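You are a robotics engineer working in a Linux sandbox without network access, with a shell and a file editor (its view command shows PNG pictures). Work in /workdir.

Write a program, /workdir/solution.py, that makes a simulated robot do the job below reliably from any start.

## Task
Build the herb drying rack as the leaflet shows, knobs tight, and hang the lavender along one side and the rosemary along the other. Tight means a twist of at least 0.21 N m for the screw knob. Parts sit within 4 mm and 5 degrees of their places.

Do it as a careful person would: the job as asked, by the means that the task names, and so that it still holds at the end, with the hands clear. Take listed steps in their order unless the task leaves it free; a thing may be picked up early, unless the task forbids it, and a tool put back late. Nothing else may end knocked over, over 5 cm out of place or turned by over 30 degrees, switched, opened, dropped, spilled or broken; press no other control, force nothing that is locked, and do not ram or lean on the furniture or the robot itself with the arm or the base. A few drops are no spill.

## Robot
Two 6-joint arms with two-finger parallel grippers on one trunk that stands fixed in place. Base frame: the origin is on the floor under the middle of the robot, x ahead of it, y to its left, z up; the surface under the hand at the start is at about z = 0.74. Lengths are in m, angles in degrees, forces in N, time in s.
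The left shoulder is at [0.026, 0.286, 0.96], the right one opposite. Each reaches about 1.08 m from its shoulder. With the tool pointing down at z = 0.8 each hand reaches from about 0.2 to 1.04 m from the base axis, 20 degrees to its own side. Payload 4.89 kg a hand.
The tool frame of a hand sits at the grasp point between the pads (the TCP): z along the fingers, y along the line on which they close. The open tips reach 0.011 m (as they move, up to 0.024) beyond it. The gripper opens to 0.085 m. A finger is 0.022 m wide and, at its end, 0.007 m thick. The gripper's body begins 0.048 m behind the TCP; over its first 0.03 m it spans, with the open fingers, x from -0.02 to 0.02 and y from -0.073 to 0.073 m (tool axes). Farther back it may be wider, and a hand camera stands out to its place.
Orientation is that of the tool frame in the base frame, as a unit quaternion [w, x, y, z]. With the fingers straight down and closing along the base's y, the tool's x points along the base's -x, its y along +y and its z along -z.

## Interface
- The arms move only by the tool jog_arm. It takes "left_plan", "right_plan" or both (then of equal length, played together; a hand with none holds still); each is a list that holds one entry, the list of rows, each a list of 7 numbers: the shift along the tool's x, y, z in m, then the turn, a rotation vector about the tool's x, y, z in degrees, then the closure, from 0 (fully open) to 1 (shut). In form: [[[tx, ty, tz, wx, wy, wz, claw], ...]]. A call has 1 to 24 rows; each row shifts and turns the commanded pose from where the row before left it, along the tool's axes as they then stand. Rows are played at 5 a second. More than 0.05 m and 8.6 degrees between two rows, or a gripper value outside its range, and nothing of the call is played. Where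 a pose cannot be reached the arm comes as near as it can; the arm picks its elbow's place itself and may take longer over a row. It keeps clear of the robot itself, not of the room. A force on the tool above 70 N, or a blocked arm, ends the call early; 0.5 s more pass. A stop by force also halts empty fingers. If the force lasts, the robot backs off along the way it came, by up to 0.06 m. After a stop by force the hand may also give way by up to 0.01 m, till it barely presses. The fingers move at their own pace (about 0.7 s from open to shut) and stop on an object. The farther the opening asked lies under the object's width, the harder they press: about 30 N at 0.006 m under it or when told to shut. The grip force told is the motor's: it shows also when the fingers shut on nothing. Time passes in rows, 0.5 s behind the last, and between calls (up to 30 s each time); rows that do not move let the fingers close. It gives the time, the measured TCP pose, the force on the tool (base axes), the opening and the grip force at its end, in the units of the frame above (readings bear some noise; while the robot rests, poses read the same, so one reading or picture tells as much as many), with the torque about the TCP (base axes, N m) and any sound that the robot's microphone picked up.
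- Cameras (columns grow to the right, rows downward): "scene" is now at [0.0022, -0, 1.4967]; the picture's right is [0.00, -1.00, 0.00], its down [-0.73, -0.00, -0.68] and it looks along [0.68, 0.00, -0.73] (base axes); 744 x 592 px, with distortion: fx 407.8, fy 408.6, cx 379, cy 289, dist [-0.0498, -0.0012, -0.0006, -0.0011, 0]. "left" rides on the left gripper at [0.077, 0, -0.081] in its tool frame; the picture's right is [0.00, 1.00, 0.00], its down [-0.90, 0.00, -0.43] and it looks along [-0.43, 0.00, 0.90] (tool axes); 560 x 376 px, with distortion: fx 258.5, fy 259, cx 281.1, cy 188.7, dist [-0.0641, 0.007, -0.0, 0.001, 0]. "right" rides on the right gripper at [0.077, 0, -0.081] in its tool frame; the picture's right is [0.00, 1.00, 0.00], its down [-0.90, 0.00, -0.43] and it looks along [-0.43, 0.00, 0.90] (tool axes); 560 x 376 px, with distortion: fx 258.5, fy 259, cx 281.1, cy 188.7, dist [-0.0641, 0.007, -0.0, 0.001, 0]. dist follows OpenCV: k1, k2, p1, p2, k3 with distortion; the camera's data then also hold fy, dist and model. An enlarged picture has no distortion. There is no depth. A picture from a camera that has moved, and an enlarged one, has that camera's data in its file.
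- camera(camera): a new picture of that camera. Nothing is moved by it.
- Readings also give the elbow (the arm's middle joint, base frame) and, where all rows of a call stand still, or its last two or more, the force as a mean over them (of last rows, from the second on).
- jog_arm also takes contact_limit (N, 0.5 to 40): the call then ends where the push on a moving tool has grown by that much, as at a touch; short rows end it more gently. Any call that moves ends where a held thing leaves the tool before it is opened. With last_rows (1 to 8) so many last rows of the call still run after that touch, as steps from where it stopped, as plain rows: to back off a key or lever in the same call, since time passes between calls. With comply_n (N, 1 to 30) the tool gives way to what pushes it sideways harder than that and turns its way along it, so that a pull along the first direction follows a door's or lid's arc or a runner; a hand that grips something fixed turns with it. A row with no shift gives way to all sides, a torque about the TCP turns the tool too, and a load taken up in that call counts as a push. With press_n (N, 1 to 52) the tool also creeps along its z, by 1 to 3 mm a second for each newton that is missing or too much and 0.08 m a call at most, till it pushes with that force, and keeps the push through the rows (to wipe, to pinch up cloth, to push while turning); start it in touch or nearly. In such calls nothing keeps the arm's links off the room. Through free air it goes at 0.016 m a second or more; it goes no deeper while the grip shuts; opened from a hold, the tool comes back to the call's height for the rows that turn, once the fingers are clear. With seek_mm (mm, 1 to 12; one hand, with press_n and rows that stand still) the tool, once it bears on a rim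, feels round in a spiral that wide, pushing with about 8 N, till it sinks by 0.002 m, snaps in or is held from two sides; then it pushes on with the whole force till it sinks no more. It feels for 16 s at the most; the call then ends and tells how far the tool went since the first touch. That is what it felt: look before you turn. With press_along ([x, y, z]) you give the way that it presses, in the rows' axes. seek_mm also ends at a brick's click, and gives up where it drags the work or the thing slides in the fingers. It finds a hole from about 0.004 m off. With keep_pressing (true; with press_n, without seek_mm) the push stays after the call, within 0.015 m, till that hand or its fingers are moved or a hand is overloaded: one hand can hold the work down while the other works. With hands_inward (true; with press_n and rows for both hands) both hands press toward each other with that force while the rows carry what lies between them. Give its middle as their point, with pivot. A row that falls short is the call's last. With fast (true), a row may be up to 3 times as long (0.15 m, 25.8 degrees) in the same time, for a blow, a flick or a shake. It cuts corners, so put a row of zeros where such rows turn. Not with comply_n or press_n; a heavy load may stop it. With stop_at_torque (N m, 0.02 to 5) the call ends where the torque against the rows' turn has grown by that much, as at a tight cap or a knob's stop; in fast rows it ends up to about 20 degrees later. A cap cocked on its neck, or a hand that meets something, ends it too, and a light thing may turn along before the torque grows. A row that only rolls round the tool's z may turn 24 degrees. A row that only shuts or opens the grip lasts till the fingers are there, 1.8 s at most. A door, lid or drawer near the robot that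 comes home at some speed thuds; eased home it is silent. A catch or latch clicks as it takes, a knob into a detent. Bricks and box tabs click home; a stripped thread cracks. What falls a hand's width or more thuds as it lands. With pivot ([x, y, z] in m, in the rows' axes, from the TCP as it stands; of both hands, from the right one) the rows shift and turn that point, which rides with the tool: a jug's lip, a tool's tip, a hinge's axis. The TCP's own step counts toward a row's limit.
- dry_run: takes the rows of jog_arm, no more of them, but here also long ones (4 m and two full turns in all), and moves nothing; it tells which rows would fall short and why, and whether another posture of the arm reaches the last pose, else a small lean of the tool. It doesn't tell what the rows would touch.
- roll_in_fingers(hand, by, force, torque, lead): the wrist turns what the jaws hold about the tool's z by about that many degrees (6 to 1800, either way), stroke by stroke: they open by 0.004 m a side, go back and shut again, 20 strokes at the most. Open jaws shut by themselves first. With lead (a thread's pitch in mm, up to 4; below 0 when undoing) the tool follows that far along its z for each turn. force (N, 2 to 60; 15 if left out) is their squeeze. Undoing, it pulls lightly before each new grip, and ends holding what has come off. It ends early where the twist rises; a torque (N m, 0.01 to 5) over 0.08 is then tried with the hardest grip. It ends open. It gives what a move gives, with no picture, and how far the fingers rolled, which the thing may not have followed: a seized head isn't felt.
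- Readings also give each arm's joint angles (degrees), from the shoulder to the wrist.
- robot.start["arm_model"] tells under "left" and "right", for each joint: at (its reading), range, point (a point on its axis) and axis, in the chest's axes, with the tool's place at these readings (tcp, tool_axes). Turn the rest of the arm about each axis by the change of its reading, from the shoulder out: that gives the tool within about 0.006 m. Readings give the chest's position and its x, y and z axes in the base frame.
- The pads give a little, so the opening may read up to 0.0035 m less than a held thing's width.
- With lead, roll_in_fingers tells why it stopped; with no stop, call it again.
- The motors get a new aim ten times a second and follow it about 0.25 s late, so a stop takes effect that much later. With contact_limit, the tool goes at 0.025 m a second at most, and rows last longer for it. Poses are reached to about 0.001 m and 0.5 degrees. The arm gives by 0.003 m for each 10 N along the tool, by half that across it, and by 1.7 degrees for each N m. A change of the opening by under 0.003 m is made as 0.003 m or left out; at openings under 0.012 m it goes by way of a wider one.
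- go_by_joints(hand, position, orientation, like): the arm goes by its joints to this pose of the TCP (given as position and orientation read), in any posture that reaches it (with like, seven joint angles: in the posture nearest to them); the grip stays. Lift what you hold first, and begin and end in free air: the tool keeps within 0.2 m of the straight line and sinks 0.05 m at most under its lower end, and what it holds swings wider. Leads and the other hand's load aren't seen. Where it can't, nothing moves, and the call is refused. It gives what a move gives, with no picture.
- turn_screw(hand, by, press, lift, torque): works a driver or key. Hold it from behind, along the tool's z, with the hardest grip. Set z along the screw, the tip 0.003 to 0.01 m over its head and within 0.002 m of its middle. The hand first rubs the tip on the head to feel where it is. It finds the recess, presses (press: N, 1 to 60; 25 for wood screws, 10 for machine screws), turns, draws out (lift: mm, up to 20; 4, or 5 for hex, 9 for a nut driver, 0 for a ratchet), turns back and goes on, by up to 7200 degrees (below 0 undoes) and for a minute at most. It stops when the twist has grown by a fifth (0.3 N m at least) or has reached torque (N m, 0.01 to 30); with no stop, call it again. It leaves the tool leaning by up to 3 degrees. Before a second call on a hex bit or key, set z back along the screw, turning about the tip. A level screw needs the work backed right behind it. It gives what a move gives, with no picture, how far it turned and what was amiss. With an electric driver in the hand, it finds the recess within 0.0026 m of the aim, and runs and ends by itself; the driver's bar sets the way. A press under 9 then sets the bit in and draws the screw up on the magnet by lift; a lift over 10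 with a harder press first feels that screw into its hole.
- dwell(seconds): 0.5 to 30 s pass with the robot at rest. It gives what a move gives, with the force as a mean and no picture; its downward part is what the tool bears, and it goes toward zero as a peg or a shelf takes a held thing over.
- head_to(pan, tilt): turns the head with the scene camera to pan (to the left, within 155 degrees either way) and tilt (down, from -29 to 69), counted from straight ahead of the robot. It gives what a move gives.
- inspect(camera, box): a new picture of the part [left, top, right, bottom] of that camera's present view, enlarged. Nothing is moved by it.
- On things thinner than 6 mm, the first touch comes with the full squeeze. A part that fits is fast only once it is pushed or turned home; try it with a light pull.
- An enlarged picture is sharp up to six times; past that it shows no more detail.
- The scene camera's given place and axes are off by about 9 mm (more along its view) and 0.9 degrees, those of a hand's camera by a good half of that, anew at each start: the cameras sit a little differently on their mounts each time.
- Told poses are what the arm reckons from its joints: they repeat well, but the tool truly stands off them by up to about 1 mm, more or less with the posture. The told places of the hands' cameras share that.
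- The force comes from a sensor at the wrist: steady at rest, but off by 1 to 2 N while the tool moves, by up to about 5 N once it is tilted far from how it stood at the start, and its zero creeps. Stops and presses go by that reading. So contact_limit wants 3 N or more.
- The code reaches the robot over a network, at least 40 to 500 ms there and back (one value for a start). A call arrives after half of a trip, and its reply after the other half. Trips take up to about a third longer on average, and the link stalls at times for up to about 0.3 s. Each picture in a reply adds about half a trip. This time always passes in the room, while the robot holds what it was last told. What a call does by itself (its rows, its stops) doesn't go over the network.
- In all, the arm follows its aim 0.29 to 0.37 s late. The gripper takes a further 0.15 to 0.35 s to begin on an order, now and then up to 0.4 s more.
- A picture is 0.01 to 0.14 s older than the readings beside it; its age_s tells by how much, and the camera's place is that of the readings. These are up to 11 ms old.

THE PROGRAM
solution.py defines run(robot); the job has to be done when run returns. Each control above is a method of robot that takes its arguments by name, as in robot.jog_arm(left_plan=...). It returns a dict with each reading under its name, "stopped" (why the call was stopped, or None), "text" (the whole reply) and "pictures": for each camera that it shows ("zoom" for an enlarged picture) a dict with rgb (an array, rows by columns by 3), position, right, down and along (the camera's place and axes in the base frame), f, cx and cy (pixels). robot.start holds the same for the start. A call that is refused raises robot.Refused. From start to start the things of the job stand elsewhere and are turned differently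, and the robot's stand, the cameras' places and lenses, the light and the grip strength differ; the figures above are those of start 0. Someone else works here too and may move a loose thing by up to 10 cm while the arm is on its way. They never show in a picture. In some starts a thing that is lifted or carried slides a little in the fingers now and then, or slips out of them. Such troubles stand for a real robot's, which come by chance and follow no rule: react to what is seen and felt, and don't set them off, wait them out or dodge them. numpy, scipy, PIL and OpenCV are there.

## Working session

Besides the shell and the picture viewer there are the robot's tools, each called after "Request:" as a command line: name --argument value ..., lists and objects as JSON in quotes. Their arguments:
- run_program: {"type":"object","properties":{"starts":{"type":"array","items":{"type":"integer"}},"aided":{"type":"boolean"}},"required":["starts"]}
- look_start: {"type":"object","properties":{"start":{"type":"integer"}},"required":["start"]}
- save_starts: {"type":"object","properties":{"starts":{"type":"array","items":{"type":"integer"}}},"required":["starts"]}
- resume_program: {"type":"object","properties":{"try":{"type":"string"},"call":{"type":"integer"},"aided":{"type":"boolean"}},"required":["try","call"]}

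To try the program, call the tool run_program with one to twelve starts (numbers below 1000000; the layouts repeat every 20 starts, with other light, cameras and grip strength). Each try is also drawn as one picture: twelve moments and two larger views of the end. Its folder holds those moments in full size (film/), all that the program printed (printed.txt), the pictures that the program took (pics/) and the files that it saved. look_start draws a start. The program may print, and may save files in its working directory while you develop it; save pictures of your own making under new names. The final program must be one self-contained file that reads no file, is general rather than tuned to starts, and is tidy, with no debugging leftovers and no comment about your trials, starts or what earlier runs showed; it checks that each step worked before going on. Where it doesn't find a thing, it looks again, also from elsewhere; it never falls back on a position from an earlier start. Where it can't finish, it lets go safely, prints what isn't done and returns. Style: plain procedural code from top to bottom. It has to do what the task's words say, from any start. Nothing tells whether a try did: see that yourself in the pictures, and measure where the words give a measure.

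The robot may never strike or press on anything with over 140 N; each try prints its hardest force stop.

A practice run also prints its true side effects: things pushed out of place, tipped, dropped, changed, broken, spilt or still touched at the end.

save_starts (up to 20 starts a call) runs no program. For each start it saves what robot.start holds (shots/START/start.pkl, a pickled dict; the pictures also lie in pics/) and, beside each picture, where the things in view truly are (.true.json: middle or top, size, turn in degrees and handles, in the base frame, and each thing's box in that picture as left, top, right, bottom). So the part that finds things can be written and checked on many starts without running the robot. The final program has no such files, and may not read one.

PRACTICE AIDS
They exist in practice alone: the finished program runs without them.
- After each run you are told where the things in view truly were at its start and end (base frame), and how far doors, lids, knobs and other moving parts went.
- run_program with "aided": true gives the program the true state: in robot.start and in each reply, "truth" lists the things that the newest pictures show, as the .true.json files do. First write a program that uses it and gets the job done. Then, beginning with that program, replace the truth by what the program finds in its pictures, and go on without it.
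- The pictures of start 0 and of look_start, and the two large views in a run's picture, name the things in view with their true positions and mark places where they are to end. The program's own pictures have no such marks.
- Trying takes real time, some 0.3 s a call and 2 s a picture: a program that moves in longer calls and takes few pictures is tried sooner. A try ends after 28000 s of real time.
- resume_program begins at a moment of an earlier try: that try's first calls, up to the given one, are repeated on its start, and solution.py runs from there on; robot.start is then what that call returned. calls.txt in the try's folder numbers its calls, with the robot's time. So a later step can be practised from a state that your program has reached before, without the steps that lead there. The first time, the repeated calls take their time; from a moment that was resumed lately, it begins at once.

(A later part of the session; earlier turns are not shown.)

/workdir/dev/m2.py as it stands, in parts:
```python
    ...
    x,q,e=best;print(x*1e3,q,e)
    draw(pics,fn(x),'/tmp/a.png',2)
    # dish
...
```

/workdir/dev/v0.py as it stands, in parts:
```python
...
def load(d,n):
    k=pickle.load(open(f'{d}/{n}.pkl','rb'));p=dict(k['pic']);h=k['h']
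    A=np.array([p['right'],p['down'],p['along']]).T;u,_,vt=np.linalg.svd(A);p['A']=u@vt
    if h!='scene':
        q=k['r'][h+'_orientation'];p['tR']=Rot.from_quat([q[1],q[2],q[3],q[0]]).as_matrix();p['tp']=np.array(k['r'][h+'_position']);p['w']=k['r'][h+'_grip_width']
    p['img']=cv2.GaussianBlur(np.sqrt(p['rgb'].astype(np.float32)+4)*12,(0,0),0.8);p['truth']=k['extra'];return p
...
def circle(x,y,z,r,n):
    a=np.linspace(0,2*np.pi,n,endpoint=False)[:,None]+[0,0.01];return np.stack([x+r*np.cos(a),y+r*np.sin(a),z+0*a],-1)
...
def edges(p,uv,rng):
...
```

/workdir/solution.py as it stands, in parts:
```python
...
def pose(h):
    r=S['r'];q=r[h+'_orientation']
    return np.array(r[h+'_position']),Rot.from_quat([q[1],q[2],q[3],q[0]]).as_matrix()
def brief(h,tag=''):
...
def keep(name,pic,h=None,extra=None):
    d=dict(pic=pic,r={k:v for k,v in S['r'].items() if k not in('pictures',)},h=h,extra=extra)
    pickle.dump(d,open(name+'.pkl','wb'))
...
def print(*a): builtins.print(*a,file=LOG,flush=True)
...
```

```bash
mkdir -p /workdir/src; cd /workdir/src; cat > a_head.py <<'E'
"""Builds the herb drying rack and hangs the herbs on it.

The left hand builds the rack.  The right hand lifts each bunch by its neck and stands it upright, and the left hand
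takes it by the collar and hangs it.  Parts are found by their colour, then measured by fitting their edges.
Lengths are in m and angles in degrees.  Heights of parts count from the part's own top unless a name says otherwise.
"""
import cv2
import numpy as np
from scipy.spatial.transform import Rotation

# The robot.
HANDS = ("left", "right")
OPEN = 0.085
UP = np.array([0.0, 0.0, 1.0])
CAMERA_PLACE = np.array([0.077, 0.0, -0.0812])
CAMERA_AXES = np.array([[0.0, 1.0, 0.0], [-0.90226, 0.0, -0.4312], [-0.4312, 0.0, 0.90226]])

# The parts.
TRAY_FLOOR = 0.004
BASE_SIZE = (0.310, 0.120, 0.030)
RECESS_AT, RECESS_DEPTH = 0.055, 0.005
SOCKET_AT, SOCKET_DEPTH = 0.126, 0.0235
DISH_SIZE = (0.100, 0.058, 0.018)
POST_SIDE, POST_LENGTH, STUD_LENGTH = 0.022, 0.186, 0.0235
RAIL_SIZE = (0.284, 0.058, 0.012)
SLOTS_AT, POCKET_AT, POCKET_DEPTH = (-0.0615, -0.0135, 0.0345, 0.0825), 0.016, 0.003
KNOB_RADIUS, KNOB_HEIGHT = 0.0137, 0.021
COLLAR_RADIUS, COLLAR_LENGTH, NECK_RADIUS, BUNCH_LENGTH = 0.0097, 0.018, 0.0043, 0.143

# What is known while the program runs: the robot, its last reply, each hand's aim, the cameras' errors, the parts.
S = {}


class Trouble(Exception):
    """A step did not work out this time."""

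E
cat > b_motion.py <<'E'

# ---------------------------------------------------------------------------------------------------------- geometry
# A pose is a pair: a place and a matrix of axes.

def turn(vector):
    """The rotation by a rotation vector."""
    return cv2.Rodrigues(np.radians(np.asarray(vector, float)))[0]


def turn_between(a, b):
    """The rotation vector, in the axes a, that turns them into the axes b."""
    return Rotation.from_matrix(a.T @ b).as_rotvec(degrees=True)


def flat(x, y, z, yaw):
    return np.array([x, y, z]), turn([0, 0, yaw])


def down(yaw):
    """Tool axes with the fingers down; at yaw 0 they close along y and the camera is on the robot's side."""
    return turn([0, 0, yaw]) @ np.diag([-1.0, 1.0, -1.0])


def yaw_of(axes):
    return np.degrees(np.arctan2(-axes[0, 1], axes[1, 1]))


def lean_of(axes):
    return np.degrees(np.arccos(min(1.0, abs(axes[2, 2]))))


def fold(angle, period, middle=0.0):
    return (angle - middle + period / 2) % period - period / 2 + middle


def at(pose, points):
    """Points given in a pose's own frame, seen from outside."""
    return np.asarray(points, float) @ pose[1].T + pose[0]


def within(pose, points):
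    return (np.asarray(points, float) - pose[0]) @ pose[1]


def chain(a, b):
    return at(a, b[0]), a[1] @ b[1]


def inverse(pose):
    return -pose[0] @ pose[1], pose[1].T


def nudged(pose, change):
    """The pose shifted along and turned about its own axes."""
    return chain(pose, (change[:3], turn(change[3:6])))


def corners(middle, half):
    return np.asarray(middle) + np.array([[a, b, c] for a in (-1, 1) for b in (-1, 1) for c in (-1, 1)]) * half


def gap(a, b):
    """The level distance between two places."""
    return float(np.hypot(a[0] - b[0], a[1] - b[1]))


# ------------------------------------------------------------------------------------------------------------ motion

def told_tool(hand):
    w, x, y, z = S["reply"][hand + "_orientation"]
    return np.array(S["reply"][hand + "_position"]), Rotation.from_quat([x, y, z, w]).as_matrix()


def tool(hand):
    """The tool's pose, made to agree with the pose of its camera in the newest picture."""
    place, axes = told_tool(hand)
    shift, twist = S["bias"][hand]
    return place + shift, twist @ axes


def opening(hand):
    return S["reply"][hand + "_grip_width"]


def tip_reach(width):
    """How far the finger tips reach beyond the tool's point at this opening."""
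    return np.sqrt(0.0568 ** 2 - (width / 2 - 0.0055) ** 2) - 0.0324


def fell_short(reply):
    return bool(reply["stopped"])


def rows_through(hand, poses, step):
    """Rows from the hand's aim through the poses.  Turns about the vertical keep inside the wrist's range."""
    rows, (place, axes) = [], S["aim"][hand]
    for goal, goal_axes in poses:
        yaws = [fold(yaw_of(a), 360, -20) for a in (axes, goal_axes)]
        level = [turn([0, 0, -yaw]) @ a for yaw, a in zip(yaws, (axes, goal_axes))]
        tip, spin = turn_between(*level), yaws[1] - yaws[0]
        angle = np.hypot(np.linalg.norm(tip), spin)
        count = int(np.ceil(max(np.linalg.norm(goal - place) / step, angle / min(8.0, 400 * step), 1)))
        first = place
        for share in np.arange(1, count + 1) / count:
            new = first + share * (goal - first), turn([0, 0, yaws[0] + share * spin]) @ level[0] @ turn(share * tip)
            rows.append([*((new[0] - place) @ axes), *turn_between(axes, new[1])])
            place, axes = new
    return rows


def play(plans, **options):
    """Plays rows of six numbers for one hand or both.  Tells whether they ran to their end."""
    count = max(len(rows) for rows in plans.values())
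    for first in range(0, count, 24):
        part = {hand: (rows + [[0.0] * 6] * count)[first:min(count, first + 24)] for hand, rows in plans.items()}
        S["reply"] = S["robot"].jog_arm(**options, **{
            hand + "_plan": [[[float(v) for v in row] + [S["claw"][hand]] for row in rows]]
            for hand, rows in part.items()})
        for hand, rows in part.items():
            aim = S["aim"][hand]
            for row in rows:
                aim = nudged(aim, np.array(row))
            error = np.r_[within(aim, tool(hand)[0]), turn_between(aim[1], tool(hand)[1])]
            lost = S["reply"]["stopped"] or "press_n" in options
            S["aim"][hand] = tool(hand) if lost else nudged(aim, 0.25 * error * (np.abs(rows).max() > 0))
            log_move(hand, options)  #DBG
        if S["reply"]["stopped"]:
            return False
    return True


def set_opening(hand, width):
    S["claw"][hand] = float(np.clip(1 - width / OPEN, 0, 1))


def move(hand, *poses, width=None, step=0.045):
    """Goes through the poses in free air."""
    if width is not None:
        set_opening(hand, width)
    if not play({hand: rows_through(hand, poses, step) + [[0.0] * 6]}):
        raise Trouble(f"the {hand} hand was stopped: {S['reply']['stopped']}")
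    if np.linalg.norm(tool(hand)[0] - poses[-1][0]) > 0.006:
        raise Trouble(f"the {hand} hand fell short of its goal")


def feel(hand, *poses, limit=4.0, step=0.005):
    """Goes slowly through the poses.  Tells whether it met something on the way."""
    return not play({hand: rows_through(hand, poses, step)}, contact_limit=limit)


def grip(hand, width):
    set_opening(hand, width)
    play({hand: [[0.0] * 6]})
    return opening(hand)


def raised(pose, by):
    return pose[0] + by * UP, pose[1]


def at_height(pose, z):
    return np.array([pose[0][0], pose[0][1], z]), pose[1]


def travel(hand, goal, height, width=None):
    """Goes up, across at no less than the height, and down to the goal."""
    here = S["aim"][hand]
    poses = [at_height(pose, height) for pose in (here, goal) if pose[0][2] < height - 0.002]
    move(hand, *poses, goal, width=width)

E
cat > c_vision.py <<'E'

# ---------------------------------------------------------------------------------------------------------- pictures

def look(camera, points=None):
    """An undistorted picture, enlarged so that it just shows the points."""
    lens = S["robot"].start["pictures"][camera] if "lens" not in S else S["lens"][camera]
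    height, width = lens["rgb"].shape[:2]
    box = np.array([0, 0, width, height])
    if points is not None:
        told = S["scene"] if camera == "scene" else chain(tool(camera), (CAMERA_PLACE, CAMERA_AXES.T))
        seen = within(nudged(told, S["error"][camera]), np.reshape(points, (-1, 3)))
        xy = np.clip(seen[:, :2] / np.maximum(seen[:, 2:], 0.02), -1.3, 1.3)
        uv = xy * (1 + lens["dist"][0] * (xy ** 2).sum(1, keepdims=True)) * lens["f"] + [lens["cx"], lens["cy"]]
        size = box[2:] * np.clip(((np.ptp(uv, axis=0) + 8) / box[2:]).max(), 1 / 6, 1)
        corner = np.clip((uv.min(0) + uv.max(0) - size) / 2, 0, box[2:] - size)
        box = np.r_[corner, corner + size]
    shot = S["robot"].inspect(camera=camera, box=[int(round(v)) for v in box])["pictures"]["zoom"]
    u, _, vt = np.linalg.svd(np.array([shot["right"], shot["down"], shot["along"]]).T)
    pic = {"camera": camera, "told": (np.array(shot["position"]), u @ vt), "rgb": shot["rgb"], "f": shot["f"],
           "middle": np.array([shot["cx"], shot["cy"]])}
    pic["pose"] = nudged(pic["told"], S["error"][camera])
    if camera == "scene":
        S["scene"] = pic["told"]
    else:
        pic["tool"] = chain(pic["told"], inverse((CAMERA_PLACE, CAMERA_AXES.T)))
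        pic["opening"] = opening(camera)
        place, axes = told_tool(camera)
        S["bias"][camera] = pic["tool"][0] - place, pic["tool"][1] @ axes.T
    log_pic(pic)  #DBG
    return pic


def project(pic, points, pose=None):
    seen = within(pose or pic["pose"], points)
    return seen[..., :2] / np.maximum(seen[..., 2:], 1e-3) * pic["f"] + pic["middle"]


def sample(image, uv):
    uv = uv.astype(np.float32)
    return cv2.remap(image, uv[..., 0], uv[..., 1], cv2.INTER_LINEAR, borderMode=cv2.BORDER_REPLICATE)


def in_view(pic, points, past_fingers=True):
    """Which of the points lie in the picture and are not hidden by the camera's own gripper."""
    uv = project(pic, points)
    seen = ((uv > 3) & (uv < np.array(pic["rgb"].shape[1::-1]) - 4)).all(-1)
    if "tool" in pic and past_fingers:
        eye, local = within(pic["tool"], pic["pose"][0]), within(pic["tool"], points)
        half, tip = pic["opening"] / 2, tip_reach(pic["opening"])
        for x in (0.018, 0.011, 0.0, -0.011):
            share = (eye[0] - x) / np.maximum(eye[0] - local[..., 0], 1e-6)
            y = np.abs(eye[1] + share * (local[..., 1] - eye[1])) - half
            back = tip - eye[2] - share * (local[..., 2] - eye[2])
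            finger = (x < 0.012) & (back > -0.001) & (y > 0.0005) & (y < 0.009 + 0.4 * back)
            linkage = (back > 0.033) & (y > -0.002 - 0.5 * (back - 0.033)) & (y < 0.06)
            seen &= ~((share < 1) & (finger | linkage))
    return seen


# ------------------------------------------------------------------------------------------------------ edge fitting
# An outline is an array of short strokes, each a pair of points on an edge of the part.

def line(a, b, count, trim=0.1):
    a, b = np.array(a, float), np.array(b, float)
    points = a + (b - a) * np.linspace(trim, 1 - trim, count)[:, None]
    return np.stack([points, points + (b - a) / np.linalg.norm(b - a) * 1e-4], 1)


def ring(middle, radius, count, first=0.0, last=360.0):
    angles = np.radians(first + (last - first) * (np.arange(count)[:, None] + 0.5) / count + [0, 0.5])
    return middle + radius * np.stack([np.cos(angles), np.sin(angles), 0 * angles], -1)


def frame(middle, half_x, half_y, count_x, count_y, trim=0.1):
    ends = middle + np.array([[-1, -1, 0], [1, -1, 0], [1, 1, 0], [-1, 1, 0], [-1, -1, 0]]) * [half_x, half_y, 0]
    return np.concatenate([line(ends[k], ends[k + 1], (count_x, count_y)[k % 2], trim) for k in range(4)])


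def flanks(eye, radius, top, bottom, count):
    """The two lines where an upright cylinder turns out of sight."""
    away = np.arctan2(eye[1], eye[0])
    spread = np.arccos(min(1.0, radius / max(np.hypot(eye[0], eye[1]), 1e-6)))
    feet = [radius * np.array([np.cos(away + s * spread), np.sin(away + s * spread), 0]) for s in (-1, 1)]
    return np.concatenate([line(foot + top * UP, foot + bottom * UP, count) for foot in feet])


def edge_offsets(pic, strokes, reach):
    """For each stroke in the picture: its normal, the way to the likeliest edge along it, and that edge's strength."""
    if "smooth" not in pic:
        pic["smooth"] = cv2.GaussianBlur(12 * np.sqrt(pic["rgb"].astype(np.float32) + 4), (0, 0), 0.9)
    along = strokes[:, 1] - strokes[:, 0]
    along /= np.linalg.norm(along, axis=1, keepdims=True) + 1e-12
    normal = along[:, ::-1] * [-1, 1]
    steps = np.arange(-np.ceil(reach) - 1.5, np.ceil(reach) + 1.6, 0.5)
    across = strokes[:, :1] + normal[:, None] * steps[:, None]
    profile = np.mean([sample(pic["smooth"], across + k * along[:, None]) for k in (-3, -1, 1, 3)], 0)
    slope = np.linalg.norm(profile[:, 2:] - profile[:, :-2], axis=2)
    peaks = (slope[:, 1:-1] >= slope[:, 2:]) & (slope[:, 1:-1] > slope[:, :-2])
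    merit = peaks * np.sqrt(slope[:, 1:-1]) * np.exp(-0.5 * (steps[2:-2] / reach) ** 2)
    best, rows = merit.argmax(1) + 1, np.arange(len(slope))
    a, b, c = (slope[rows, best + k] for k in (-1, 0, 1))
    offset = steps[best + 1] + 0.25 * (a - c) / np.minimum(a - 2 * b + c, -1e-6)
    return normal, offset, b * (merit.max(1) > 0)


def fit_edges(pics, model, spreads, reach, past_fingers=True):
    """Finds the numbers, each expected within its spread of zero, that lay a model's outlines on the pictures' edges.

    model(numbers) gives for each picture the outline and the camera's pose.  The edges are first sought as far away as
    reach.  Gives the numbers, the share of the visible strokes that lie on an edge, and the share that is visible.
    """
    spreads = np.array(spreads, float)
    numbers = np.zeros(len(spreads))

    def strokes(values):
        return [project(pic, outline, pose) for pic, (outline, pose) in zip(pics, model(values))]

    scales = [pic["f"] / np.median(np.linalg.norm(outline[:, 0] - pose[0], axis=1))
              for pic, (outline, pose) in zip(pics, model(numbers))]
    for span in np.geomspace(max(reach, 0.001), 0.0005, 6):
        found = []
        for pic, (outline, pose), uv, scale in zip(pics, model(numbers), strokes(numbers), scales):
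            pixels = max(2.0, span * scale)
            normal, offset, strength = edge_offsets(pic, uv, pixels)
            seen = in_view({**pic, "pose": pose}, outline[:, 0], past_fingers)
            found.append((uv[:, 0] + normal * offset[:, None], normal, seen, seen & (strength > 1.6),
                          np.full(len(uv), pixels), np.full(len(uv), 0.4 + 0.00015 * scale)))
        edge, normal, seen, usable, pixels, noise = (np.concatenate(part) for part in zip(*found))

        def misses(values):
            return ((np.concatenate(strokes(values))[:, 0] - edge) * normal).sum(1)

        miss = misses(numbers)
        slopes = np.stack([misses(numbers + 1e-3 * step) - miss for step in np.diag(spreads)], 1) * 1e3
        change = np.zeros(len(spreads))
        for narrowing in (1.5, 2.5, 3.5, 4.5):
            weight = usable / (1 + ((miss + slopes @ change) / np.maximum(noise, pixels / narrowing)) ** 2) ** 2
            weight *= min(1.0, 40 / max(usable.sum(), 1)) / noise ** 2
            change = -np.linalg.solve(slopes.T @ (slopes * weight[:, None]) + np.eye(len(spreads)),
                                      slopes.T @ (weight * miss) + numbers / spreads)
        numbers = numbers + change * spreads
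    on_edge = usable & (np.abs(misses(numbers)) < 1.6 * noise)
    log_fit(pics, strokes(numbers), on_edge, seen)  #DBG
    return numbers, on_edge.sum() / max(seen.sum(), 12), seen.mean()


def fit_part(pics, outline, pose, spreads, reach):
    """Refines a part's pose.  outline(eye) is the part's outline as seen from a place in its own frame."""
    outlines = [outline(within(pose, pic["pose"][0])) for pic in pics]
    change, support, shown = fit_edges(
        pics, lambda v: [(at(nudged(pose, v), o), pic["pose"]) for o, pic in zip(outlines, pics)], spreads, reach)
    log(f"fit {outline.__name__} d={(change[:3] * 1e3).round(2)} {change[3:].round(2)} sup={support:.2f} shown={shown:.2f} at={(nudged(pose, change)[0] * 1e3).round(1)} yaw={yaw_of(nudged(pose, change)[1]):.2f}")  #DBG
    return nudged(pose, change), support


def lying(shift, spin):
    """Spreads for a part that rests flat at a known height."""
    return [shift, shift, 0.0003, 0.05, 0.05, spin]


# ---------------------------------------------------------------------------------------------- outlines of the parts

def pad_outline(width):
    half, tip, strokes = width / 2, tip_reach(width), []
    slant = np.array([0.066, tip + 0.081]) / np.hypot(0.066, tip + 0.081)
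    crest_x, crest_z = 0.006 + 0.005 * slant[1], tip - 0.005 + 0.005 * slant[0]
    for inner, rubber, outer in np.outer((-1, 1), half + np.array([0, 0.0015, 0.0065])):
        strokes += [line((-0.006, inner, tip), (0.006, inner, tip), 10),
                    line((-0.011, inner, tip - 0.005), (-0.011, inner, tip - 0.022), 10),
                    line((0.011, outer, tip - 0.005), (0.011, outer, tip - 0.0375), 10),
                    line((0.011, rubber, tip - 0.005), (0.011, rubber, tip - 0.0375), 8),
                    line((crest_x, inner, crest_z), (crest_x, outer, crest_z), 8, 0.2),
                    line((0.011, rubber, tip - 0.0375), (0.011, outer, tip - 0.0375), 5, 0.2)]
    return np.concatenate(strokes)


def base_outline(eye):
    strokes = [frame((0, 0, 0), BASE_SIZE[0] / 2, BASE_SIZE[1] / 2, 30, 14, 0.04)]
    for side in (-1, 1):
        strokes += [frame((side * SOCKET_AT, 0, 0), 0.0113, 0.0113, 5, 5, 0.15),
                    frame((side * RECESS_AT, 0, 0), 0.0513, 0.0303, 8, 5)]
    return np.concatenate(strokes)


def dish_outline(eye):
    """The outer side of the rim, or the foot of a wall that faces the eye, and the inner side of the rim."""
    half = np.array([DISH_SIZE[0] / 2, DISH_SIZE[1] / 2])
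    strokes = []
    for axis, side in ((0, -1), (0, 1), (1, -1), (1, 1)):
        out, along = side * np.eye(3)[axis], np.eye(3)[1 - axis] * (half[1 - axis] - 0.007)
        facing = eye @ out - half[axis] > 0.02 * eye[2]
        middle = out * half[axis] - UP * (DISH_SIZE[2] - 0.003 if facing else 0.0012)
        strokes.append(line(middle - along, middle + along, (12, 16)[axis], 0.03))
    return np.concatenate(strokes)


def post_outline(eye):
    """The top and the two long edges that bound the shaft; the origin is the middle of the wooden top."""
    half = POST_SIDE / 2
    feet = np.array([[-1, -1, 0], [1, -1, 0], [1, 1, 0], [-1, 1, 0]]) * (half - 0.0002)
    bearing = fold(np.degrees(np.arctan2(feet[:, 1] - eye[1], feet[:, 0] - eye[0])), 360,
                   np.degrees(np.arctan2(-eye[1], -eye[0])))
    strokes = [frame((0, 0, -0.0003), half, half, 6, 6, 0.15), stud_outline(eye)]
    if np.hypot(eye[0], eye[1]) > 0.03:
        strokes += [line(foot, foot - 0.15 * UP, 12, 0.03) for foot in feet[[bearing.argmin(), bearing.argmax()]]]
    return np.concatenate(strokes)


def stud_outline(eye):
    return np.concatenate([ring(STUD_LENGTH * UP, 0.0018, 10), flanks(eye, 0.003, STUD_LENGTH - 0.001, 0.013, 5)])


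def held_post_outline(eye):
    """The whole post, with the lower edge of the face that is turned to the eye."""
    half = POST_SIDE / 2
    out = np.array([np.sign(eye[0]), 0, 0])
    foot = half * out - (POST_LENGTH - 0.0012) * UP
    return np.concatenate([post_outline(eye), line(foot - [0, 0.008, 0], foot + [0, 0.008, 0], 12)])


def rail_outline(eye):
    length, half = RAIL_SIZE[0] / 2, RAIL_SIZE[1] / 2
    strokes = []
    for s in (-1, 1):
        stops = sorted([-length, length] + [s * x + t for x in SLOTS_AT for t in (-0.006, 0.006)])
        strokes += [line((s * length, -half, 0), (s * length, half, 0), 8), ring((s * SOCKET_AT, 0, 0), 0.00375, 12)]
        strokes += [line((a, s * half, 0), (b, s * half, 0), 6) for a, b in zip(stops[::2], stops[1::2])]
        for x in s * np.array(SLOTS_AT):
            strokes += [line((x - 0.011, s * 0.005, 0), (x + 0.011, s * 0.005, 0), 4, 0.15),
                        line((x - 0.006, s * 0.0096, -POCKET_DEPTH), (x + 0.006, s * 0.0096, -POCKET_DEPTH), 2, 0.3)]
            for t in (-1, 1):
                strokes += [line((x + t * 0.011, s * 0.005, 0), (x + t * 0.011, s * 0.027, 0), 3, 0.2),
                            line((x + t * 0.006, s * 0.0096, -POCKET_DEPTH),
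                                 (x + t * 0.006, s * 0.027, -POCKET_DEPTH), 3, 0.2)]
    return np.concatenate(strokes)


def knob_outline(eye):
    """The far half of the shoulder, the flanks and the near half of the foot."""
    away = np.degrees(np.arctan2(eye[1], eye[0]))
    spread = np.degrees(np.arccos(min(1.0, KNOB_RADIUS / max(np.hypot(eye[0], eye[1]), 1e-6))))
    strokes = [ring(-0.006 * UP, KNOB_RADIUS, 24, away + spread, away + 360 - spread)]
    if spread > 30:
        strokes += [ring(-KNOB_HEIGHT * UP, KNOB_RADIUS, 10, away - spread, away + spread),
                    flanks(eye, KNOB_RADIUS, -0.006, -KNOB_HEIGHT, 4)]
    return np.concatenate(strokes)


def bunch_outline(eye):
    """The collar and the neck; the origin is the middle of the collar's end, and the herbs lie along -z."""
    away = np.degrees(np.arctan2(eye[1], eye[0]))
    strokes = [flanks(eye, COLLAR_RADIUS, 0, -COLLAR_LENGTH, 8),
               flanks(eye, NECK_RADIUS, -COLLAR_LENGTH - 0.014, -COLLAR_LENGTH - 0.03, 8)]
    for z, shown in ((0.0, eye[2] > 0), (-COLLAR_LENGTH, eye[2] < -COLLAR_LENGTH)):
        strokes.append(ring(z * UP, COLLAR_RADIUS - 0.0003, 12, away - 75, away + 75))
        if shown:
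            strokes.append(ring(z * UP, COLLAR_RADIUS - 0.0003, 12, away + 105, away + 255))
    return np.concatenate(strokes)

E
cat > z_debug.py <<'E'

import pickle, os, time
LOG = open("log.txt", "w")
np.set_printoptions(suppress=True, linewidth=200)
def log(*a):
    print(*a, file=LOG, flush=True)
def log_move(hand, options):
    r = S["reply"]; p, R = tool(hand)
    extra = [l[:110] for l in r["text"].split("\n") if not l.startswith(("left_", "right_", "time", "chest", "head", "left joints", "right joints"))]
    log(f"  t={r['time']:.0f} {hand[0]} p={(p * 1e3).round(1)} z={np.degrees(R[:2, 2]).round(1)} yaw={yaw_of(R):.1f} F={r[hand + '_wrist_force']} w={r[hand + '_grip_width'] * 1e3:.1f} g={r[hand + '_gripper_force']:.0f}", options or "", extra or "")
def log_pic(pic):
    S["n"] = S.get("n", 0) + 1; pic["n"] = S["n"]
    d = {k: v for k, v in pic.items() if k != "rgb"}
    d["png"] = cv2.imencode(".png", pic["rgb"])[1]; d["table"] = S.get("table")
    pickle.dump(d, open(f"p{S['n']:03d}.pkl", "wb")); log(f"pic {S['n']} {pic['camera']} f={pic['f']:.0f}")
def log_fit(pics, uvs, good, seen):
    k = 0; out = []
    for pic, uv in zip(pics, uvs):
        out.append((pic["n"], uv[:, 0].astype(np.float32), good[k:k + len(uv)], seen[k:k + len(uv)])); k += len(uv)
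    with open("fits.pkl", "ab") as f: pickle.dump(out, f)
def save_state(tag):
    pickle.dump({k: v for k, v in S.items() if k not in ("robot",)}, open(f"state_{tag}.pkl", "wb"))
    log(f"STATE {tag} t={S['reply']['time']}")
E
cat > ../dev/ov.py <<'E'
"""ov.py run cols n1 n2 ... : montage of pictures with their fits"""
import sys,pickle,cv2,numpy as np,glob,os
d=glob.glob('/workdir/runs/'+sys.argv[1]+'*')[0] if not os.path.isdir(sys.argv[1]) else sys.argv[1];cols=int(sys.argv[2]);fits={}
if os.path.exists(d+'/fits.pkl'):
  with open(d+'/fits.pkl','rb') as f:
    while True:
        try:
            for n,uv,g,s in pickle.load(f): fits.setdefault(n,[]).append((uv,g,s))
        except EOFError: break
ims=[]
for a in sys.argv[3:]:
    n=int(a.rstrip('r'));p=pickle.load(open(f'{d}/p{n:03d}.pkl','rb'));im=cv2.imdecode(p['png'],1)[...,::-1].copy()
    for uv,g,s in ([] if a.endswith('r') else fits.get(n,[])[-3:]):
        for q,a1,b in zip(uv,g,s):
            if np.abs(q).max()<3000: cv2.circle(im,(int(q[0]*16),int(q[1]*16)),16,(0,255,0) if a1 else (0,0,255) if b else (255,160,0),-1,cv2.LINE_AA,4)
    if im.shape[1]!=560: im=cv2.resize(im,(473,376),interpolation=cv2.INTER_AREA);im=np.pad(im,((0,0),(0,87),(0,0)))
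    im=cv2.resize(im,(560,376));cv2.putText(im,str(n),(3,14),0,.5,(0,255,255),1);ims.append(im)
while len(ims)%cols: ims.append(0*ims[0])
cv2.imwrite('/tmp/a.png',np.vstack([np.hstack(ims[i:i+cols]) for i in range(0,len(ims),cols)]))
E
cat > x_exp.py <<'E'

def begin(robot):
    S.clear()
    S.update(robot=robot, reply=robot.start, table=0.74, aim={}, claw={},
             bias={hand: (np.zeros(3), np.eye(3)) for hand in HANDS},
             error={camera: np.zeros(6) for camera in HANDS + ("scene",)})
    S["lens"] = robot.start["pictures"]
    scene = S["lens"]["scene"]
    S["scene"] = np.array(scene["position"]), np.array([scene["right"], scene["down"], scene["along"]]).T
    for hand in HANDS:
        S["aim"][hand] = tool(hand)
        set_opening(hand, OPEN)

def rough(name, k=0):
    t = [t for t in S["robot"].start["truth"] if name in t["name"]][k]
    return np.array(t["centre"]), t["yaw"]

def calibrate(hand, base):
    pads = look(hand, at(tool(hand), pad_outline(opening(hand))))
    view = look(hand, at(base, corners((0, 0, 0), (0.18, 0.085, 0))))
    outline = pad_outline(pads["opening"])
    mount = [0.004] * 3 + [0.4] * 3
    best = max((fit_edges([pads], lambda v: [(at(pads["tool"], outline), nudged(pads["told"], v + s))], mount, 0.003, False) + (s,)
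                for s in [np.array([x, y, 0, 0, 0, 0]) for x in (-.004, 0, .004) for y in (-.004, 0, .004)]), key=lambda r: r[1])
    error = best[0] + best[3]
    log("pads", error, best[1])
    view["pose"] = nudged(view["told"], error)
    base, sup = fit_part([view], base_outline, base, [.01, .01, .002, .3, .3, 3], 0.008)
    base = flat(*base[0], yaw_of(base[1]))
    v, sup, _ = fit_edges([pads, view], lambda v: [(at(pads["tool"], outline), nudged(pads["told"], error + v[:6])),
              (at(nudged(base, np.r_[v[6:9], 0, 0, v[9]]), base_outline(None)), nudged(view["told"], error + v[:6]))], mount + [.005, .005, .003, 2], 0.002, False)
    S["error"][hand] = error + v[:6]
    base = nudged(base, np.r_[v[6:9], 0, 0, v[9]])
    log("cal", hand, (S["error"][hand] * [1e3, 1e3, 1e3, 1, 1, 1]).round(2), sup, base[0], yaw_of(base[1]))
    return base

def viewpoint(target, yaw, height, back=0.05):
    axes = down(yaw)
    return at_height((target - back * axes[:, 0], axes), height)

def run(robot):
    begin(robot); h = "left"
    c, yaw = rough("base"); base = flat(c[0], c[1], .77, fold(yaw, 180, -90))
    move("right", (np.array([0.5, -0.45, 1.1]), down(0)))
    move(h, viewpoint(c, 0, 1.0, 0.02), width=0.05)
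    base = calibrate(h, base); T = S["table"] = base[0][2] - .03; by = yaw_of(base[1]); safe = T + .26
    for k in (0, 1):
        c, yaw = rough("dish", k); dish = flat(c[0], c[1], T + .022, fold(yaw, 180, -90))
        yaw = yaw_of(dish[1]); travel(h, viewpoint(dish[0], yaw, T + .10, 0.03), safe, width=0.07)
        dish, sup = fit_part([look(h, at(dish, corners((0, 0, 0), (.06, .04, 0))))], dish_outline, dish, lying(.005, 3), .005)
        g = (dish[0] + UP * (tip_reach(.058) - .012), down(yaw_of(dish[1])))
        move(h, raised(g, .02)); feel(h, g); grip(h, 0)
        held = chain(inverse(tool(h)), dish)
        goal = chain(base, (np.array([(1 - 2 * k) * RECESS_AT, 0, DISH_SIZE[2] - RECESS_DEPTH]), np.eye(3)))
        travel(h, chain(raised(goal, .03), inverse(held)), safe)
        pic = look(h); base, sup = fit_part([pic], base_outline, base, lying(.002, 1), .003)
        dish, sup = fit_part([pic], dish_outline, chain(pic["tool"], held), [.003, .0005, .002, .3, 2, .5], .004)
        held = chain(inverse(pic["tool"]), dish)
        goal = chain(base, (np.array([(1 - 2 * k) * RECESS_AT, 0, DISH_SIZE[2] - RECESS_DEPTH]), np.eye(3)))
        g = chain(goal, inverse(held)); move(h, raised(g, .009)); feel(h, raised(g, -.003)); log("dish miss", 1e3 * (tool(h)[0] - g[0]))
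        grip(h, .07); move(h, viewpoint(goal[0], by, T + .12, .03))
        pic = look(h, at(goal, corners((0, 0, 0), (.06, .04, 0)))); fit_part([pic], dish_outline, goal, [.002, .002, .002, 2, 2, 2], .003)
    for k in (0, 1):
        c, yaw = rough("post", 1 - k); post = flat(c[0], c[1], T + TRAY_FLOOR + POST_LENGTH, fold(yaw, 90))
        travel(h, viewpoint(post[0], yaw_of(post[1]), safe, 0), safe, width=0.045)
        post, sup = fit_part([look(h, at(post, corners((0, 0, -.03), (.02, .02, .06))))], post_outline, post, [.003, .003, .001, .2, .2, 3], .004)
        g = (post[0] - .011 * UP, down(yaw_of(post[1])))
        move(h, g); grip(h, 0); held = chain(inverse(tool(h)), post)
        hole = lambda: chain(base, (np.array([(1 - 2 * k) * SOCKET_AT, 0, POST_LENGTH]), turn([0, 0, 90])))
        travel(h, chain(raised(hole(), .02), inverse(held)), T + .28)
        for n in range(6):
            pic = look(h, at(chain(tool(h), held), corners((0, 0, -.085), (.02, .02, .11))))
            base, sup = fit_part([pic], base_outline, base, lying(.001, .3), .002)
            post, sup = fit_part([pic], held_post_outline, chain(pic["tool"], held), [.001, .0005, .002, .3, 1.5, .3], .004)
            held = chain(inverse(pic["tool"]), post)
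            log("foot off", 1e3 * within(hole(), at(post, -POST_LENGTH * UP)) + [0, 0, 186], turn_between(hole()[1], post[1]))
            g = chain(hole(), inverse(held)); move(h, raised(g, .004))
            met = feel(h, raised(g, -.03), limit=3); depth = g[0][2] - tool(h)[0][2]; log("post depth", depth, met)
            if depth > .015: break
            pic = look(h, at(chain(tool(h), held), corners((0, 0, -.186), (.02, .02, .01))))
            post, sup = fit_part([pic], held_post_outline, chain(pic["tool"], held), [.0001, .0001, .0001, .5, .5, .1], .002)
            log("missed by", 1e3 * within(hole(), at(post, -POST_LENGTH * UP)) + [0, 0, 186])
            move(h, raised(g, .02))
        else: return
        grip(h, .045); post = raised(hole(), -SOCKET_DEPTH); move(h, viewpoint(post[0], yaw_of(post[1]), safe, 0))
        S["post", k], sup = fit_part([look(h, at(post, corners((0, 0, -.03), (.02, .02, .06))))], post_outline, post, [.003, .003, .001, .2, .2, 3], .004)
    c, yaw = rough("rail"); rail = flat(c[0], c[1], T + .016, fold(yaw, 180)); yaw = yaw_of(rail[1])
    travel(h, viewpoint(rail[0], yaw, T + .1, 0), safe, width=.068)
    rail, sup = fit_part([look(h)], rail_outline, rail, lying(.003, 2), .003)
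    g = (rail[0] + UP * (tip_reach(.058) - .0095), down(yaw_of(rail[1]))); move(h, raised(g, .02)); feel(h, g); grip(h, 0); held = chain(inverse(tool(h)), rail)
    studs = [at(S["post", k], STUD_LENGTH * UP) for k in (0, 1)]; d = studs[0] - studs[1]; log("studs", studs, np.linalg.norm(d))
    goal = flat(*((studs[0] + studs[1]) / 2 - UP * (STUD_LENGTH - .012)), np.degrees(np.arctan2(d[1], d[0])))
    travel(h, chain(raised(goal, .04), inverse(held)), T + .28)
    pic = look(h); rail, sup = fit_part([pic], rail_outline, chain(pic["tool"], held), [.003, .0005, .002, .3, 2, .5], .003); held = chain(inverse(pic["tool"]), rail)
    g = chain(goal, inverse(held)); move(h, raised(g, .028)); look("scene", at(goal, corners((0, 0, 0), (.15, .04, .03))))
    feel(h, raised(g, -.003)); log("rail miss", 1e3 * (tool(h)[0] - g[0])); look(h); look("scene", at(goal, corners((0, 0, 0), (.15, .04, .03))))
    if tool(h)[0][2] - g[0][2] > .004: return
    grip(h, .07); move(h, viewpoint(goal[0], by + 90, T + .30, 0), width=OPEN)
    rail, sup = fit_part([look(h)], rail_outline, goal, [.003, .003, .002, 1, 1, 1], .003)
    S["rail"] = rail; S["base"] = base; save_state("rail")
    for k in (0, 1):
        c, yaw = rough("knob", k); knob = flat(c[0], c[1], T + .025, 0)
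        travel(h, viewpoint(knob[0], 0, T + .08, .06), safe, width=.045)
        knob, sup = fit_part([look(h, at(knob, corners((0, 0, -.01), (.02, .02, .012))))], knob_outline, knob, lying(.003, .1), .003)
        g = (knob[0] + UP * (tip_reach(.027) - .016), down(0)); move(h, raised(g, .02)); feel(h, g); grip(h, 0); held = chain(inverse(tool(h)), knob)
        fit_part([look(h, at(knob, corners((0, 0, -.01), (.02, .02, .012))))], knob_outline, knob, lying(.003, .1), .003)
        goal = (at(rail, ((1 - 2 * k) * SOCKET_AT, 0, KNOB_HEIGHT)), np.eye(3)); g = chain(goal, inverse(held))
        travel(h, raised(g, .03), T + .28); pic = look(h, at(goal, corners((0, 0, 0), (.025, .025, .035))))
        stud, sup = fit_part([pic], stud_outline, raised(goal, -.033), lying(.002, .1), .002)
        move(h, raised(g, .015)); feel(h, g, limit=3); log("knob over", 1e3 * (tool(h)[0] - g[0])); look(h, at(goal, corners((0, 0, 0), (.025, .025, .035))))
        for n in range(3):
            S["reply"] = r = robot.roll_in_fingers(hand=h, by=1800, lead=1.0, torque=0.3); S["aim"][h] = tool(h); log_move(h, "roll"); log(r["text"][-600:], 1e3 * (tool(h)[0] - g[0]))
            if r["stopped"]: break
        set_opening(h, .045); look(h, at(goal, corners((0, 0, 0), (.025, .025, .035))))
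        move(h, raised(tool(h), .05))
    save_state("knobs")
E
cat a_head.py b_motion.py c_vision.py z_debug.py x_exp.py > ../solution.py
```

```text
(no output)
```

Request:
run_program --starts '[0,16,3]' --aided true

```text
start 0: the program ran to its end; ended at 494 s after 97 calls; force stops 0; side effects: none; picture: runs/006_start0/film.png
truly, at the start (base frame, m): herb rack base middle [0.688, -0.029, 0.755], turned -94.0 degrees; rack post middle [0.791, 0.318, 0.848], turned -89.0 degrees; bud dish middle [0.555, 0.275, 0.753], turned -89.0 degrees; rack post middle [0.792, 0.243, 0.848], turned -89.0 degrees; bud dish middle [0.645, 0.276, 0.753], turned -89.0 degrees; slotted rail middle [0.664, 0.389, 0.75], turned 1.0 degrees; lavender bunch middle [0.58, -0.251, 0.756], turned -94.0 degrees; lavender bunch middle [0.577, -0.307, 0.756], turned -94.0 degrees; lavender bunch middle [0.574, -0.363, 0.756], turned -94.0 degrees; lavender bunch middle [0.571, -0.419, 0.756], turned -94.0 degrees; rosemary bunch middle [0.75, -0.261, 0.756], turned -94.0 degrees; rosemary bunch middle [0.747, -0.317, 0.756], turned -94.0 degrees; rosemary bunch middle [0.744, -0.373, 0.756], turned -94.0 degrees; rosemary bunch middle [0.74, -0.429, 0.756], turned -94.0 degrees; screw knob middle [0.748, 0.326, 0.754], turned 60.0 degrees; screw knob middle [0.709, 0.255, 0.754], turned -90.0 degrees
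truly, at the end (base frame, m): herb rack base middle [0.688, -0.029, 0.755], turned -94.0 degrees; rack post middle [0.696, 0.097, 0.852], turned -95.0 degrees; bud dish middle [0.685, -0.084, 0.774], turned -94.0 degrees; rack post middle [0.679, -0.154, 0.851], turned -95.0 degrees; bud dish middle [0.692, 0.026, 0.774], turned -94.0 degrees; slotted rail middle [0.688, -0.028, 0.938], turned -94.0 degrees; lavender bunch middle [0.58, -0.251, 0.756], turned -94.0 degrees; lavender bunch middle [0.577, -0.307, 0.756], turned -94.0 degrees; lavender bunch middle [0.574, -0.363, 0.756], turned -94.0 degrees; lavender bunch middle [0.571, -0.419, 0.756], turned -94.0 degrees; rosemary bunch middle [0.75, -0.261, 0.756], turned -94.0 degrees; rosemary bunch middle [0.747, -0.317, 0.756], turned -94.0 degrees; rosemary bunch middle [0.744, -0.373, 0.756], turned -94.0 degrees; rosemary bunch middle [0.74, -0.429, 0.756], turned -94.0 degrees; screw knob middle [0.679, -0.154, 0.954], turned 31.0 degrees; screw knob middle [0.696, 0.097, 0.954], turned -112.0 degrees

start 16: the program ran to its end; ended at 80 s after 63 calls; force stops 0; side effects: herb post2 is still touched; picture: runs/006_start16/film.png
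truly, at the start (base frame, m): herb rack base middle [0.711, 0.127, 0.755], turned -88.0 degrees; rack post middle [0.799, 0.448, 0.848], turned -90.0 degrees; bud dish middle [0.562, 0.408, 0.753], turned -90.0 degrees; rack post middle [0.799, 0.373, 0.848], turned -90.0 degrees; bud dish middle [0.652, 0.409, 0.753], turned -90.0 degrees; slotted rail middle [0.673, 0.521, 0.75], turned 0.0 degrees; lavender bunch middle [0.567, -0.106, 0.756], turned -89.0 degrees; lavender bunch middle [0.569, -0.162, 0.756], turned -89.0 degrees; lavender bunch middle [0.571, -0.218, 0.756], turned -89.0 degrees; lavender bunch middle [0.573, -0.274, 0.756], turned -89.0 degrees; rosemary bunch middle [0.737, -0.1, 0.756], turned -89.0 degrees; rosemary bunch middle [0.739, -0.156, 0.756], turned -89.0 degrees; rosemary bunch middle [0.741, -0.212, 0.756], turned -89.0 degrees; rosemary bunch middle [0.743, -0.268, 0.756], turned -89.0 degrees; screw knob middle [0.731, 0.448, 0.754], turned 90.0 degrees; screw knob middle [0.731, 0.373, 0.754], turned 90.0 degrees
truly, at the end (base frame, m): herb rack base middle [0.711, 0.127, 0.755], turned -88.0 degrees; rack post middle [0.799, 0.448, 0.848], turned -90.0 degrees; bud dish middle [0.712, 0.072, 0.774], turned -88.0 degrees; rack post middle [0.714, 0.003, 0.896], turned -89.0 degrees; bud dish middle [0.71, 0.182, 0.774], turned -89.0 degrees; slotted rail middle [0.673, 0.521, 0.75], turned 0.0 degrees; lavender bunch middle [0.567, -0.106, 0.756], turned -89.0 degrees; lavender bunch middle [0.569, -0.162, 0.756], turned -89.0 degrees; lavender bunch middle [0.571, -0.218, 0.756], turned -89.0 degrees; lavender bunch middle [0.573, -0.274, 0.756], turned -89.0 degrees; rosemary bunch middle [0.737, -0.1, 0.756],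 turned -89.0 degrees; rosemary bunch middle [0.739, -0.156, 0.756], turned -89.0 degrees; rosemary bunch middle [0.741, -0.212, 0.756], turned -89.0 degrees; rosemary bunch middle [0.743, -0.268, 0.756], turned -89.0 degrees; screw knob middle [0.731, 0.448, 0.754], turned 90.0 degrees; screw knob middle [0.731, 0.373, 0.754], turned 90.0 degrees

start 3: the program ran to its end; ended at 474 s after 97 calls; force stops 0; side effects: none; picture: runs/006_start3/film.png
truly, at the start (base frame, m): herb rack base middle [0.628, 0.193, 0.755], turned -88.0 degrees; rack post middle [0.743, 0.497, 0.848], turned -90.0 degrees; bud dish middle [0.506, 0.458, 0.753], turned -90.0 degrees; rack post middle [0.743, 0.422, 0.848], turned -90.0 degrees; bud dish middle [0.596, 0.458, 0.753], turned -90.0 degrees; slotted rail middle [0.618, 0.57, 0.75], turned 0.0 degrees; lavender bunch middle [0.531, -0.046, 0.756], turned -93.0 degrees; lavender bunch middle [0.529, -0.102, 0.756], turned -93.0 degrees; lavender bunch middle [0.528, -0.158, 0.756], turned -93.0 degrees; lavender bunch middle [0.526, -0.213, 0.756], turned -93.0 degrees; rosemary bunch middle [0.701, -0.051, 0.756], turned -93.0 degrees; rosemary bunch middle [0.699, -0.107, 0.756], turned -93.0 degrees; rosemary bunch middle [0.698, -0.163, 0.756], turned -93.0 degrees; rosemary bunch middle [0.696, -0.219, 0.756], turned -93.0 degrees; screw knob middle [0.689, 0.504, 0.754], turned 72.0 degrees; screw knob middle [0.675, 0.422, 0.754], turned 90.0 degrees
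truly, at the end (base frame, m): herb rack base middle [0.628, 0.193, 0.755], turned -88.0 degrees; rack post middle [0.624, 0.319, 0.852], turned -89.0 degrees; bud dish middle [0.628, 0.139, 0.774], turned -89.0 degrees; rack post middle [0.631, 0.067, 0.851], turned -90.0 degrees; bud dish middle [0.627, 0.248, 0.774], turned -88.0 degrees; slotted rail middle [0.628, 0.193, 0.938], turned -88.0 degrees; lavender bunch middle [0.531, -0.046, 0.756], turned -93.0 degrees; lavender bunch middle [0.529, -0.102, 0.756], turned -93.0 degrees; lavender bunch middle [0.528, -0.158, 0.756], turned -93.0 degrees; lavender bunch middle [0.526, -0.213, 0.756], turned -93.0 degrees; rosemary bunch middle [0.701, -0.051, 0.756], turned -93.0 degrees; rosemary bunch middle [0.699, -0.107, 0.756], turned -93.0 degrees; rosemary bunch middle [0.698, -0.163, 0.756], turned -93.0 degrees; rosemary bunch middle [0.696, -0.219, 0.756], turned -93.0 degrees; screw knob middle [0.631, 0.068, 0.954], turned -132.0 degrees; screw knob middle [0.624, 0.318, 0.954], turned 80.0 degrees
```

```bash
cd /workdir; grep -v "^  t=" runs/006_start0/log.txt | grep -v "^left_\|^right_\|^chest\|^head"| sed -z 's/\(pic [0-9]*\) [a-z]* f=[0-9]*\n/\1 /g' | cut -c1-200
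```

```text
pic 1 pic 2 pads [-0.00242223  0.00523888  0.00212035 -0.02004395  0.0515222   0.13895764] 0.979381443298969
fit base_outline d=[ 0.63 -1.07 -0.27] [-0.03 -0.02 -0.06] sup=0.88 shown=1.00 at=[686.9 -29.5 769.7] yaw=-94.06
cal left [-2.43  5.23  2.11 -0.03  0.06  0.14] 0.9169675090252708 [ 0.68691404 -0.02953548  0.76973531] -94.056747979664
pic 3 fit dish_outline d=[ 0.88 -0.5   0.7 ] [-0.   -0.01  0.16] sup=1.00 shown=1.00 at=[554.5 274.1 762.4] yaw=-88.84
pic 4 fit base_outline d=[-0.47  0.88  0.12] [ 0.    0.01 -0.02] sup=0.50 shown=0.51 at=[687.8 -29.1 769.9] yaw=-94.08
fit dish_outline d=[0.65 0.07 0.69] [ 0.04  1.15 -0.1 ] sup=0.82 shown=0.98 at=[683.6 -85.2 813.7] yaw=-93.94
dish miss [ 1.31568555 -0.55788912  1.50833039]
pic 5 fit dish_outline d=[0.44 0.9  1.05] [0.05 0.21 0.08] sup=1.00 shown=1.00 at=[684.8 -84.5 783.9] yaw=-94.00
pic 6 fit dish_outline d=[ 0.15 -0.17  0.66] [ 0.   -0.    0.09] sup=1.00 shown=1.00 at=[644.8 275.8 762.4] yaw=-88.91
pic 7 fit base_outline d=[ 0.02 -0.13  0.  ] [0. 0. 0.] sup=0.64 shown=0.71 at=[687.7 -29.1 769.9] yaw=-94.08
fit dish_outline d=[0.58 0.44 0.07] [ 0.01  1.53 -0.1 ] sup=0.91 shown=0.98 at=[692.7  25.6 813.6] yaw=-94.30
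dish miss [0.57448141 0.44229583 1.56601083]
pic 8 fit dish_outline d=[-0.16  0.5   1.27] [-0.19  0.39 -0.17] sup=1.00 shown=1.00 at=[692.1  25.8 784.1] yaw=-94.24
pic 9 fit post_outline d=[ 0.3  -0.37 -0.52] [-0.    0.02  0.22] sup=0.84 shown=1.00 at=[792.3 242.6 929.2] yaw=1.22
pic 10 fit base_outline d=[ 0.59 -0.51 -0.11] [-0.   -0.    0.11] sup=0.63 shown=0.62 at=[687.1 -29.7 769.7] yaw=-93.97
fit held_post_outline d=[ 0.54 -0.22  1.05] [0.25 0.32 0.  ] sup=0.81 shown=0.45 at=[ 678.6 -155.4  976.5] yaw=-4.31
foot off [-1.01293353  0.68643694 20.81285291] [ 0.19401051  0.36328786 -0.34824335]
post depth 0.0223943127696572 True
pic 11 fit post_outline d=[ 0.79  0.45 -0.14] [-0.09  0.01  0.53] sup=0.82 shown=1.00 at=[ 679.2 -155.   932.1] yaw=-3.44
pic 12 fit post_outline d=[ 0.09 -0.41 -0.52] [0.01 0.01 0.68] sup=0.75 shown=1.00 at=[791.1 317.6 929.2] yaw=1.68
pic 13 fit base_outline d=[-0.26  0.16 -0.07] [-0.    0.   -0.09] sup=0.65 shown=0.58 at=[687.3 -29.4 769.7] yaw=-94.05
fit held_post_outline d=[ 0.31 -0.5   1.62] [-0.11  0.22  0.03] sup=0.97 shown=0.45 at=[696.5  94.9 976.8] yaw=-4.15
foot off [-0.57796292 -1.64721288 21.0991225 ] [-0.11590424  0.28515991 -0.09774841]
post depth 0.021610001760019815 True
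pic 14 fit post_outline d=[ 0.82  0.04 -0.11] [-0.05  0.03  0.02] sup=0.91 shown=1.00 at=[697.   96.2 932.1] yaw=-4.04
pic 15 fit rail_outline d=[ 0.5  -1.27  0.11] [ 0.   -0.    0.09] sup=0.96 shown=0.89 at=[664.5 387.7 755.8] yaw=1.09
studs [array([ 0.67924552, -0.15501502,  0.95557437]), array([0.69706532, 0.0961847 , 0.95560323])] 0.25183099491413596
pic 16 fit rail_outline d=[-0.01 -0.16  0.2 ] [0.02 0.11 0.09] sup=0.94 shown=0.73 at=[687.8 -29.1 984.5] yaw=-93.97
pic 17 rail miss [ 0.36908259  0.30982103 -0.39169937]
pic 18 pic 19 pic 20 fit rail_outline d=[ 0.29 -0.09  0.11] [-0.54  0.01  0.05] sup=0.91 shown=1.00 at=[688.  -29.7 944.2] yaw=-94.01
STATE rail t=118.8
pic 21 fit knob_outline d=[-0.43  0.   -0.2 ] [-0.  0. -0.] sup=1.00 shown=1.00 at=[747.6 326.  764.5] yaw=-0.00
pic 22 fit knob_outline d=[ 2.48 -0.85  0.08] [-0. -0. -0.] sup=0.94 shown=0.83 at=[750.1 325.1 764.6] yaw=-0.00
pic 23 fit stud_outline d=[-0.74  0.39 -0.01] [-0. -0.  0.] sup=0.55 shown=1.00 at=[ 678.7 -155.   932.2] yaw=0.00
knob over [-0.80856667  0.32813997  5.91044658]
pic 24 int angles: [33.8, 54.8, 0.0, 33.0, 86.9, 90.3, -146.5]
fingers rolled: 1080.0
strokes: 7 [0.00029933 0.28302081 3.91351014]
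angles: [33.9, 54.7, 0.0, 33.5, 87.5, 90.4, -146.5]
fingers rolled: 900.0
strokes: 6 [-0.59970067 -1.01697919  1.81351014]
elbow: [0.344, 0.2198, 1.2048]
fingers rolled: 203.0
strokes: 4
stopped: the twist at the wrist rose to the torque asked for [-0.79970067 -1.31697919  1.91351014]
pic 25 pic 26 fit knob_outline d=[ 0.21 -1.17  0.05] [-0. -0.  0.] sup=0.71 shown=1.00 at=[709.2 253.8 764.8] yaw=0.00
pic 27 fit knob_outline d=[ 2.52 -0.25  0.08] [ 0. -0. -0.] sup=0.80 shown=0.83 at=[711.7 253.6 764.9] yaw=-0.00
pic 28 fit stud_outline d=[0.37 0.67 0.01] [0. 0. 0.] sup=0.50 shown=1.00 at=[697.4  96.7 932.2] yaw=0.00
knob over [-0.46723348  0.76901695  5.03531865]
pic 29 nt angles: [16.2, 31.7, 0.0, 73.5, 105.1, 90.2, -153.3]
fingers rolled: 1070.0
strokes: 7 [0.24115707 0.0369835  3.73932673]
t angles: [16.2, 31.6, 0.0, 73.7, 105.4, 90.1, -153.2]
fingers rolled: 900.0
strokes: 6 [-0.05884293 -0.1630165   3.13932673]
lbow: [0.271, 0.3523, 1.3219]
fingers rolled: 203.0
strokes: 4
stopped: the twist at the wrist rose to the torque asked for [ 0.24115707 -0.4630165   3.63932673]
pic 30 STATE knobs t=494.1
```

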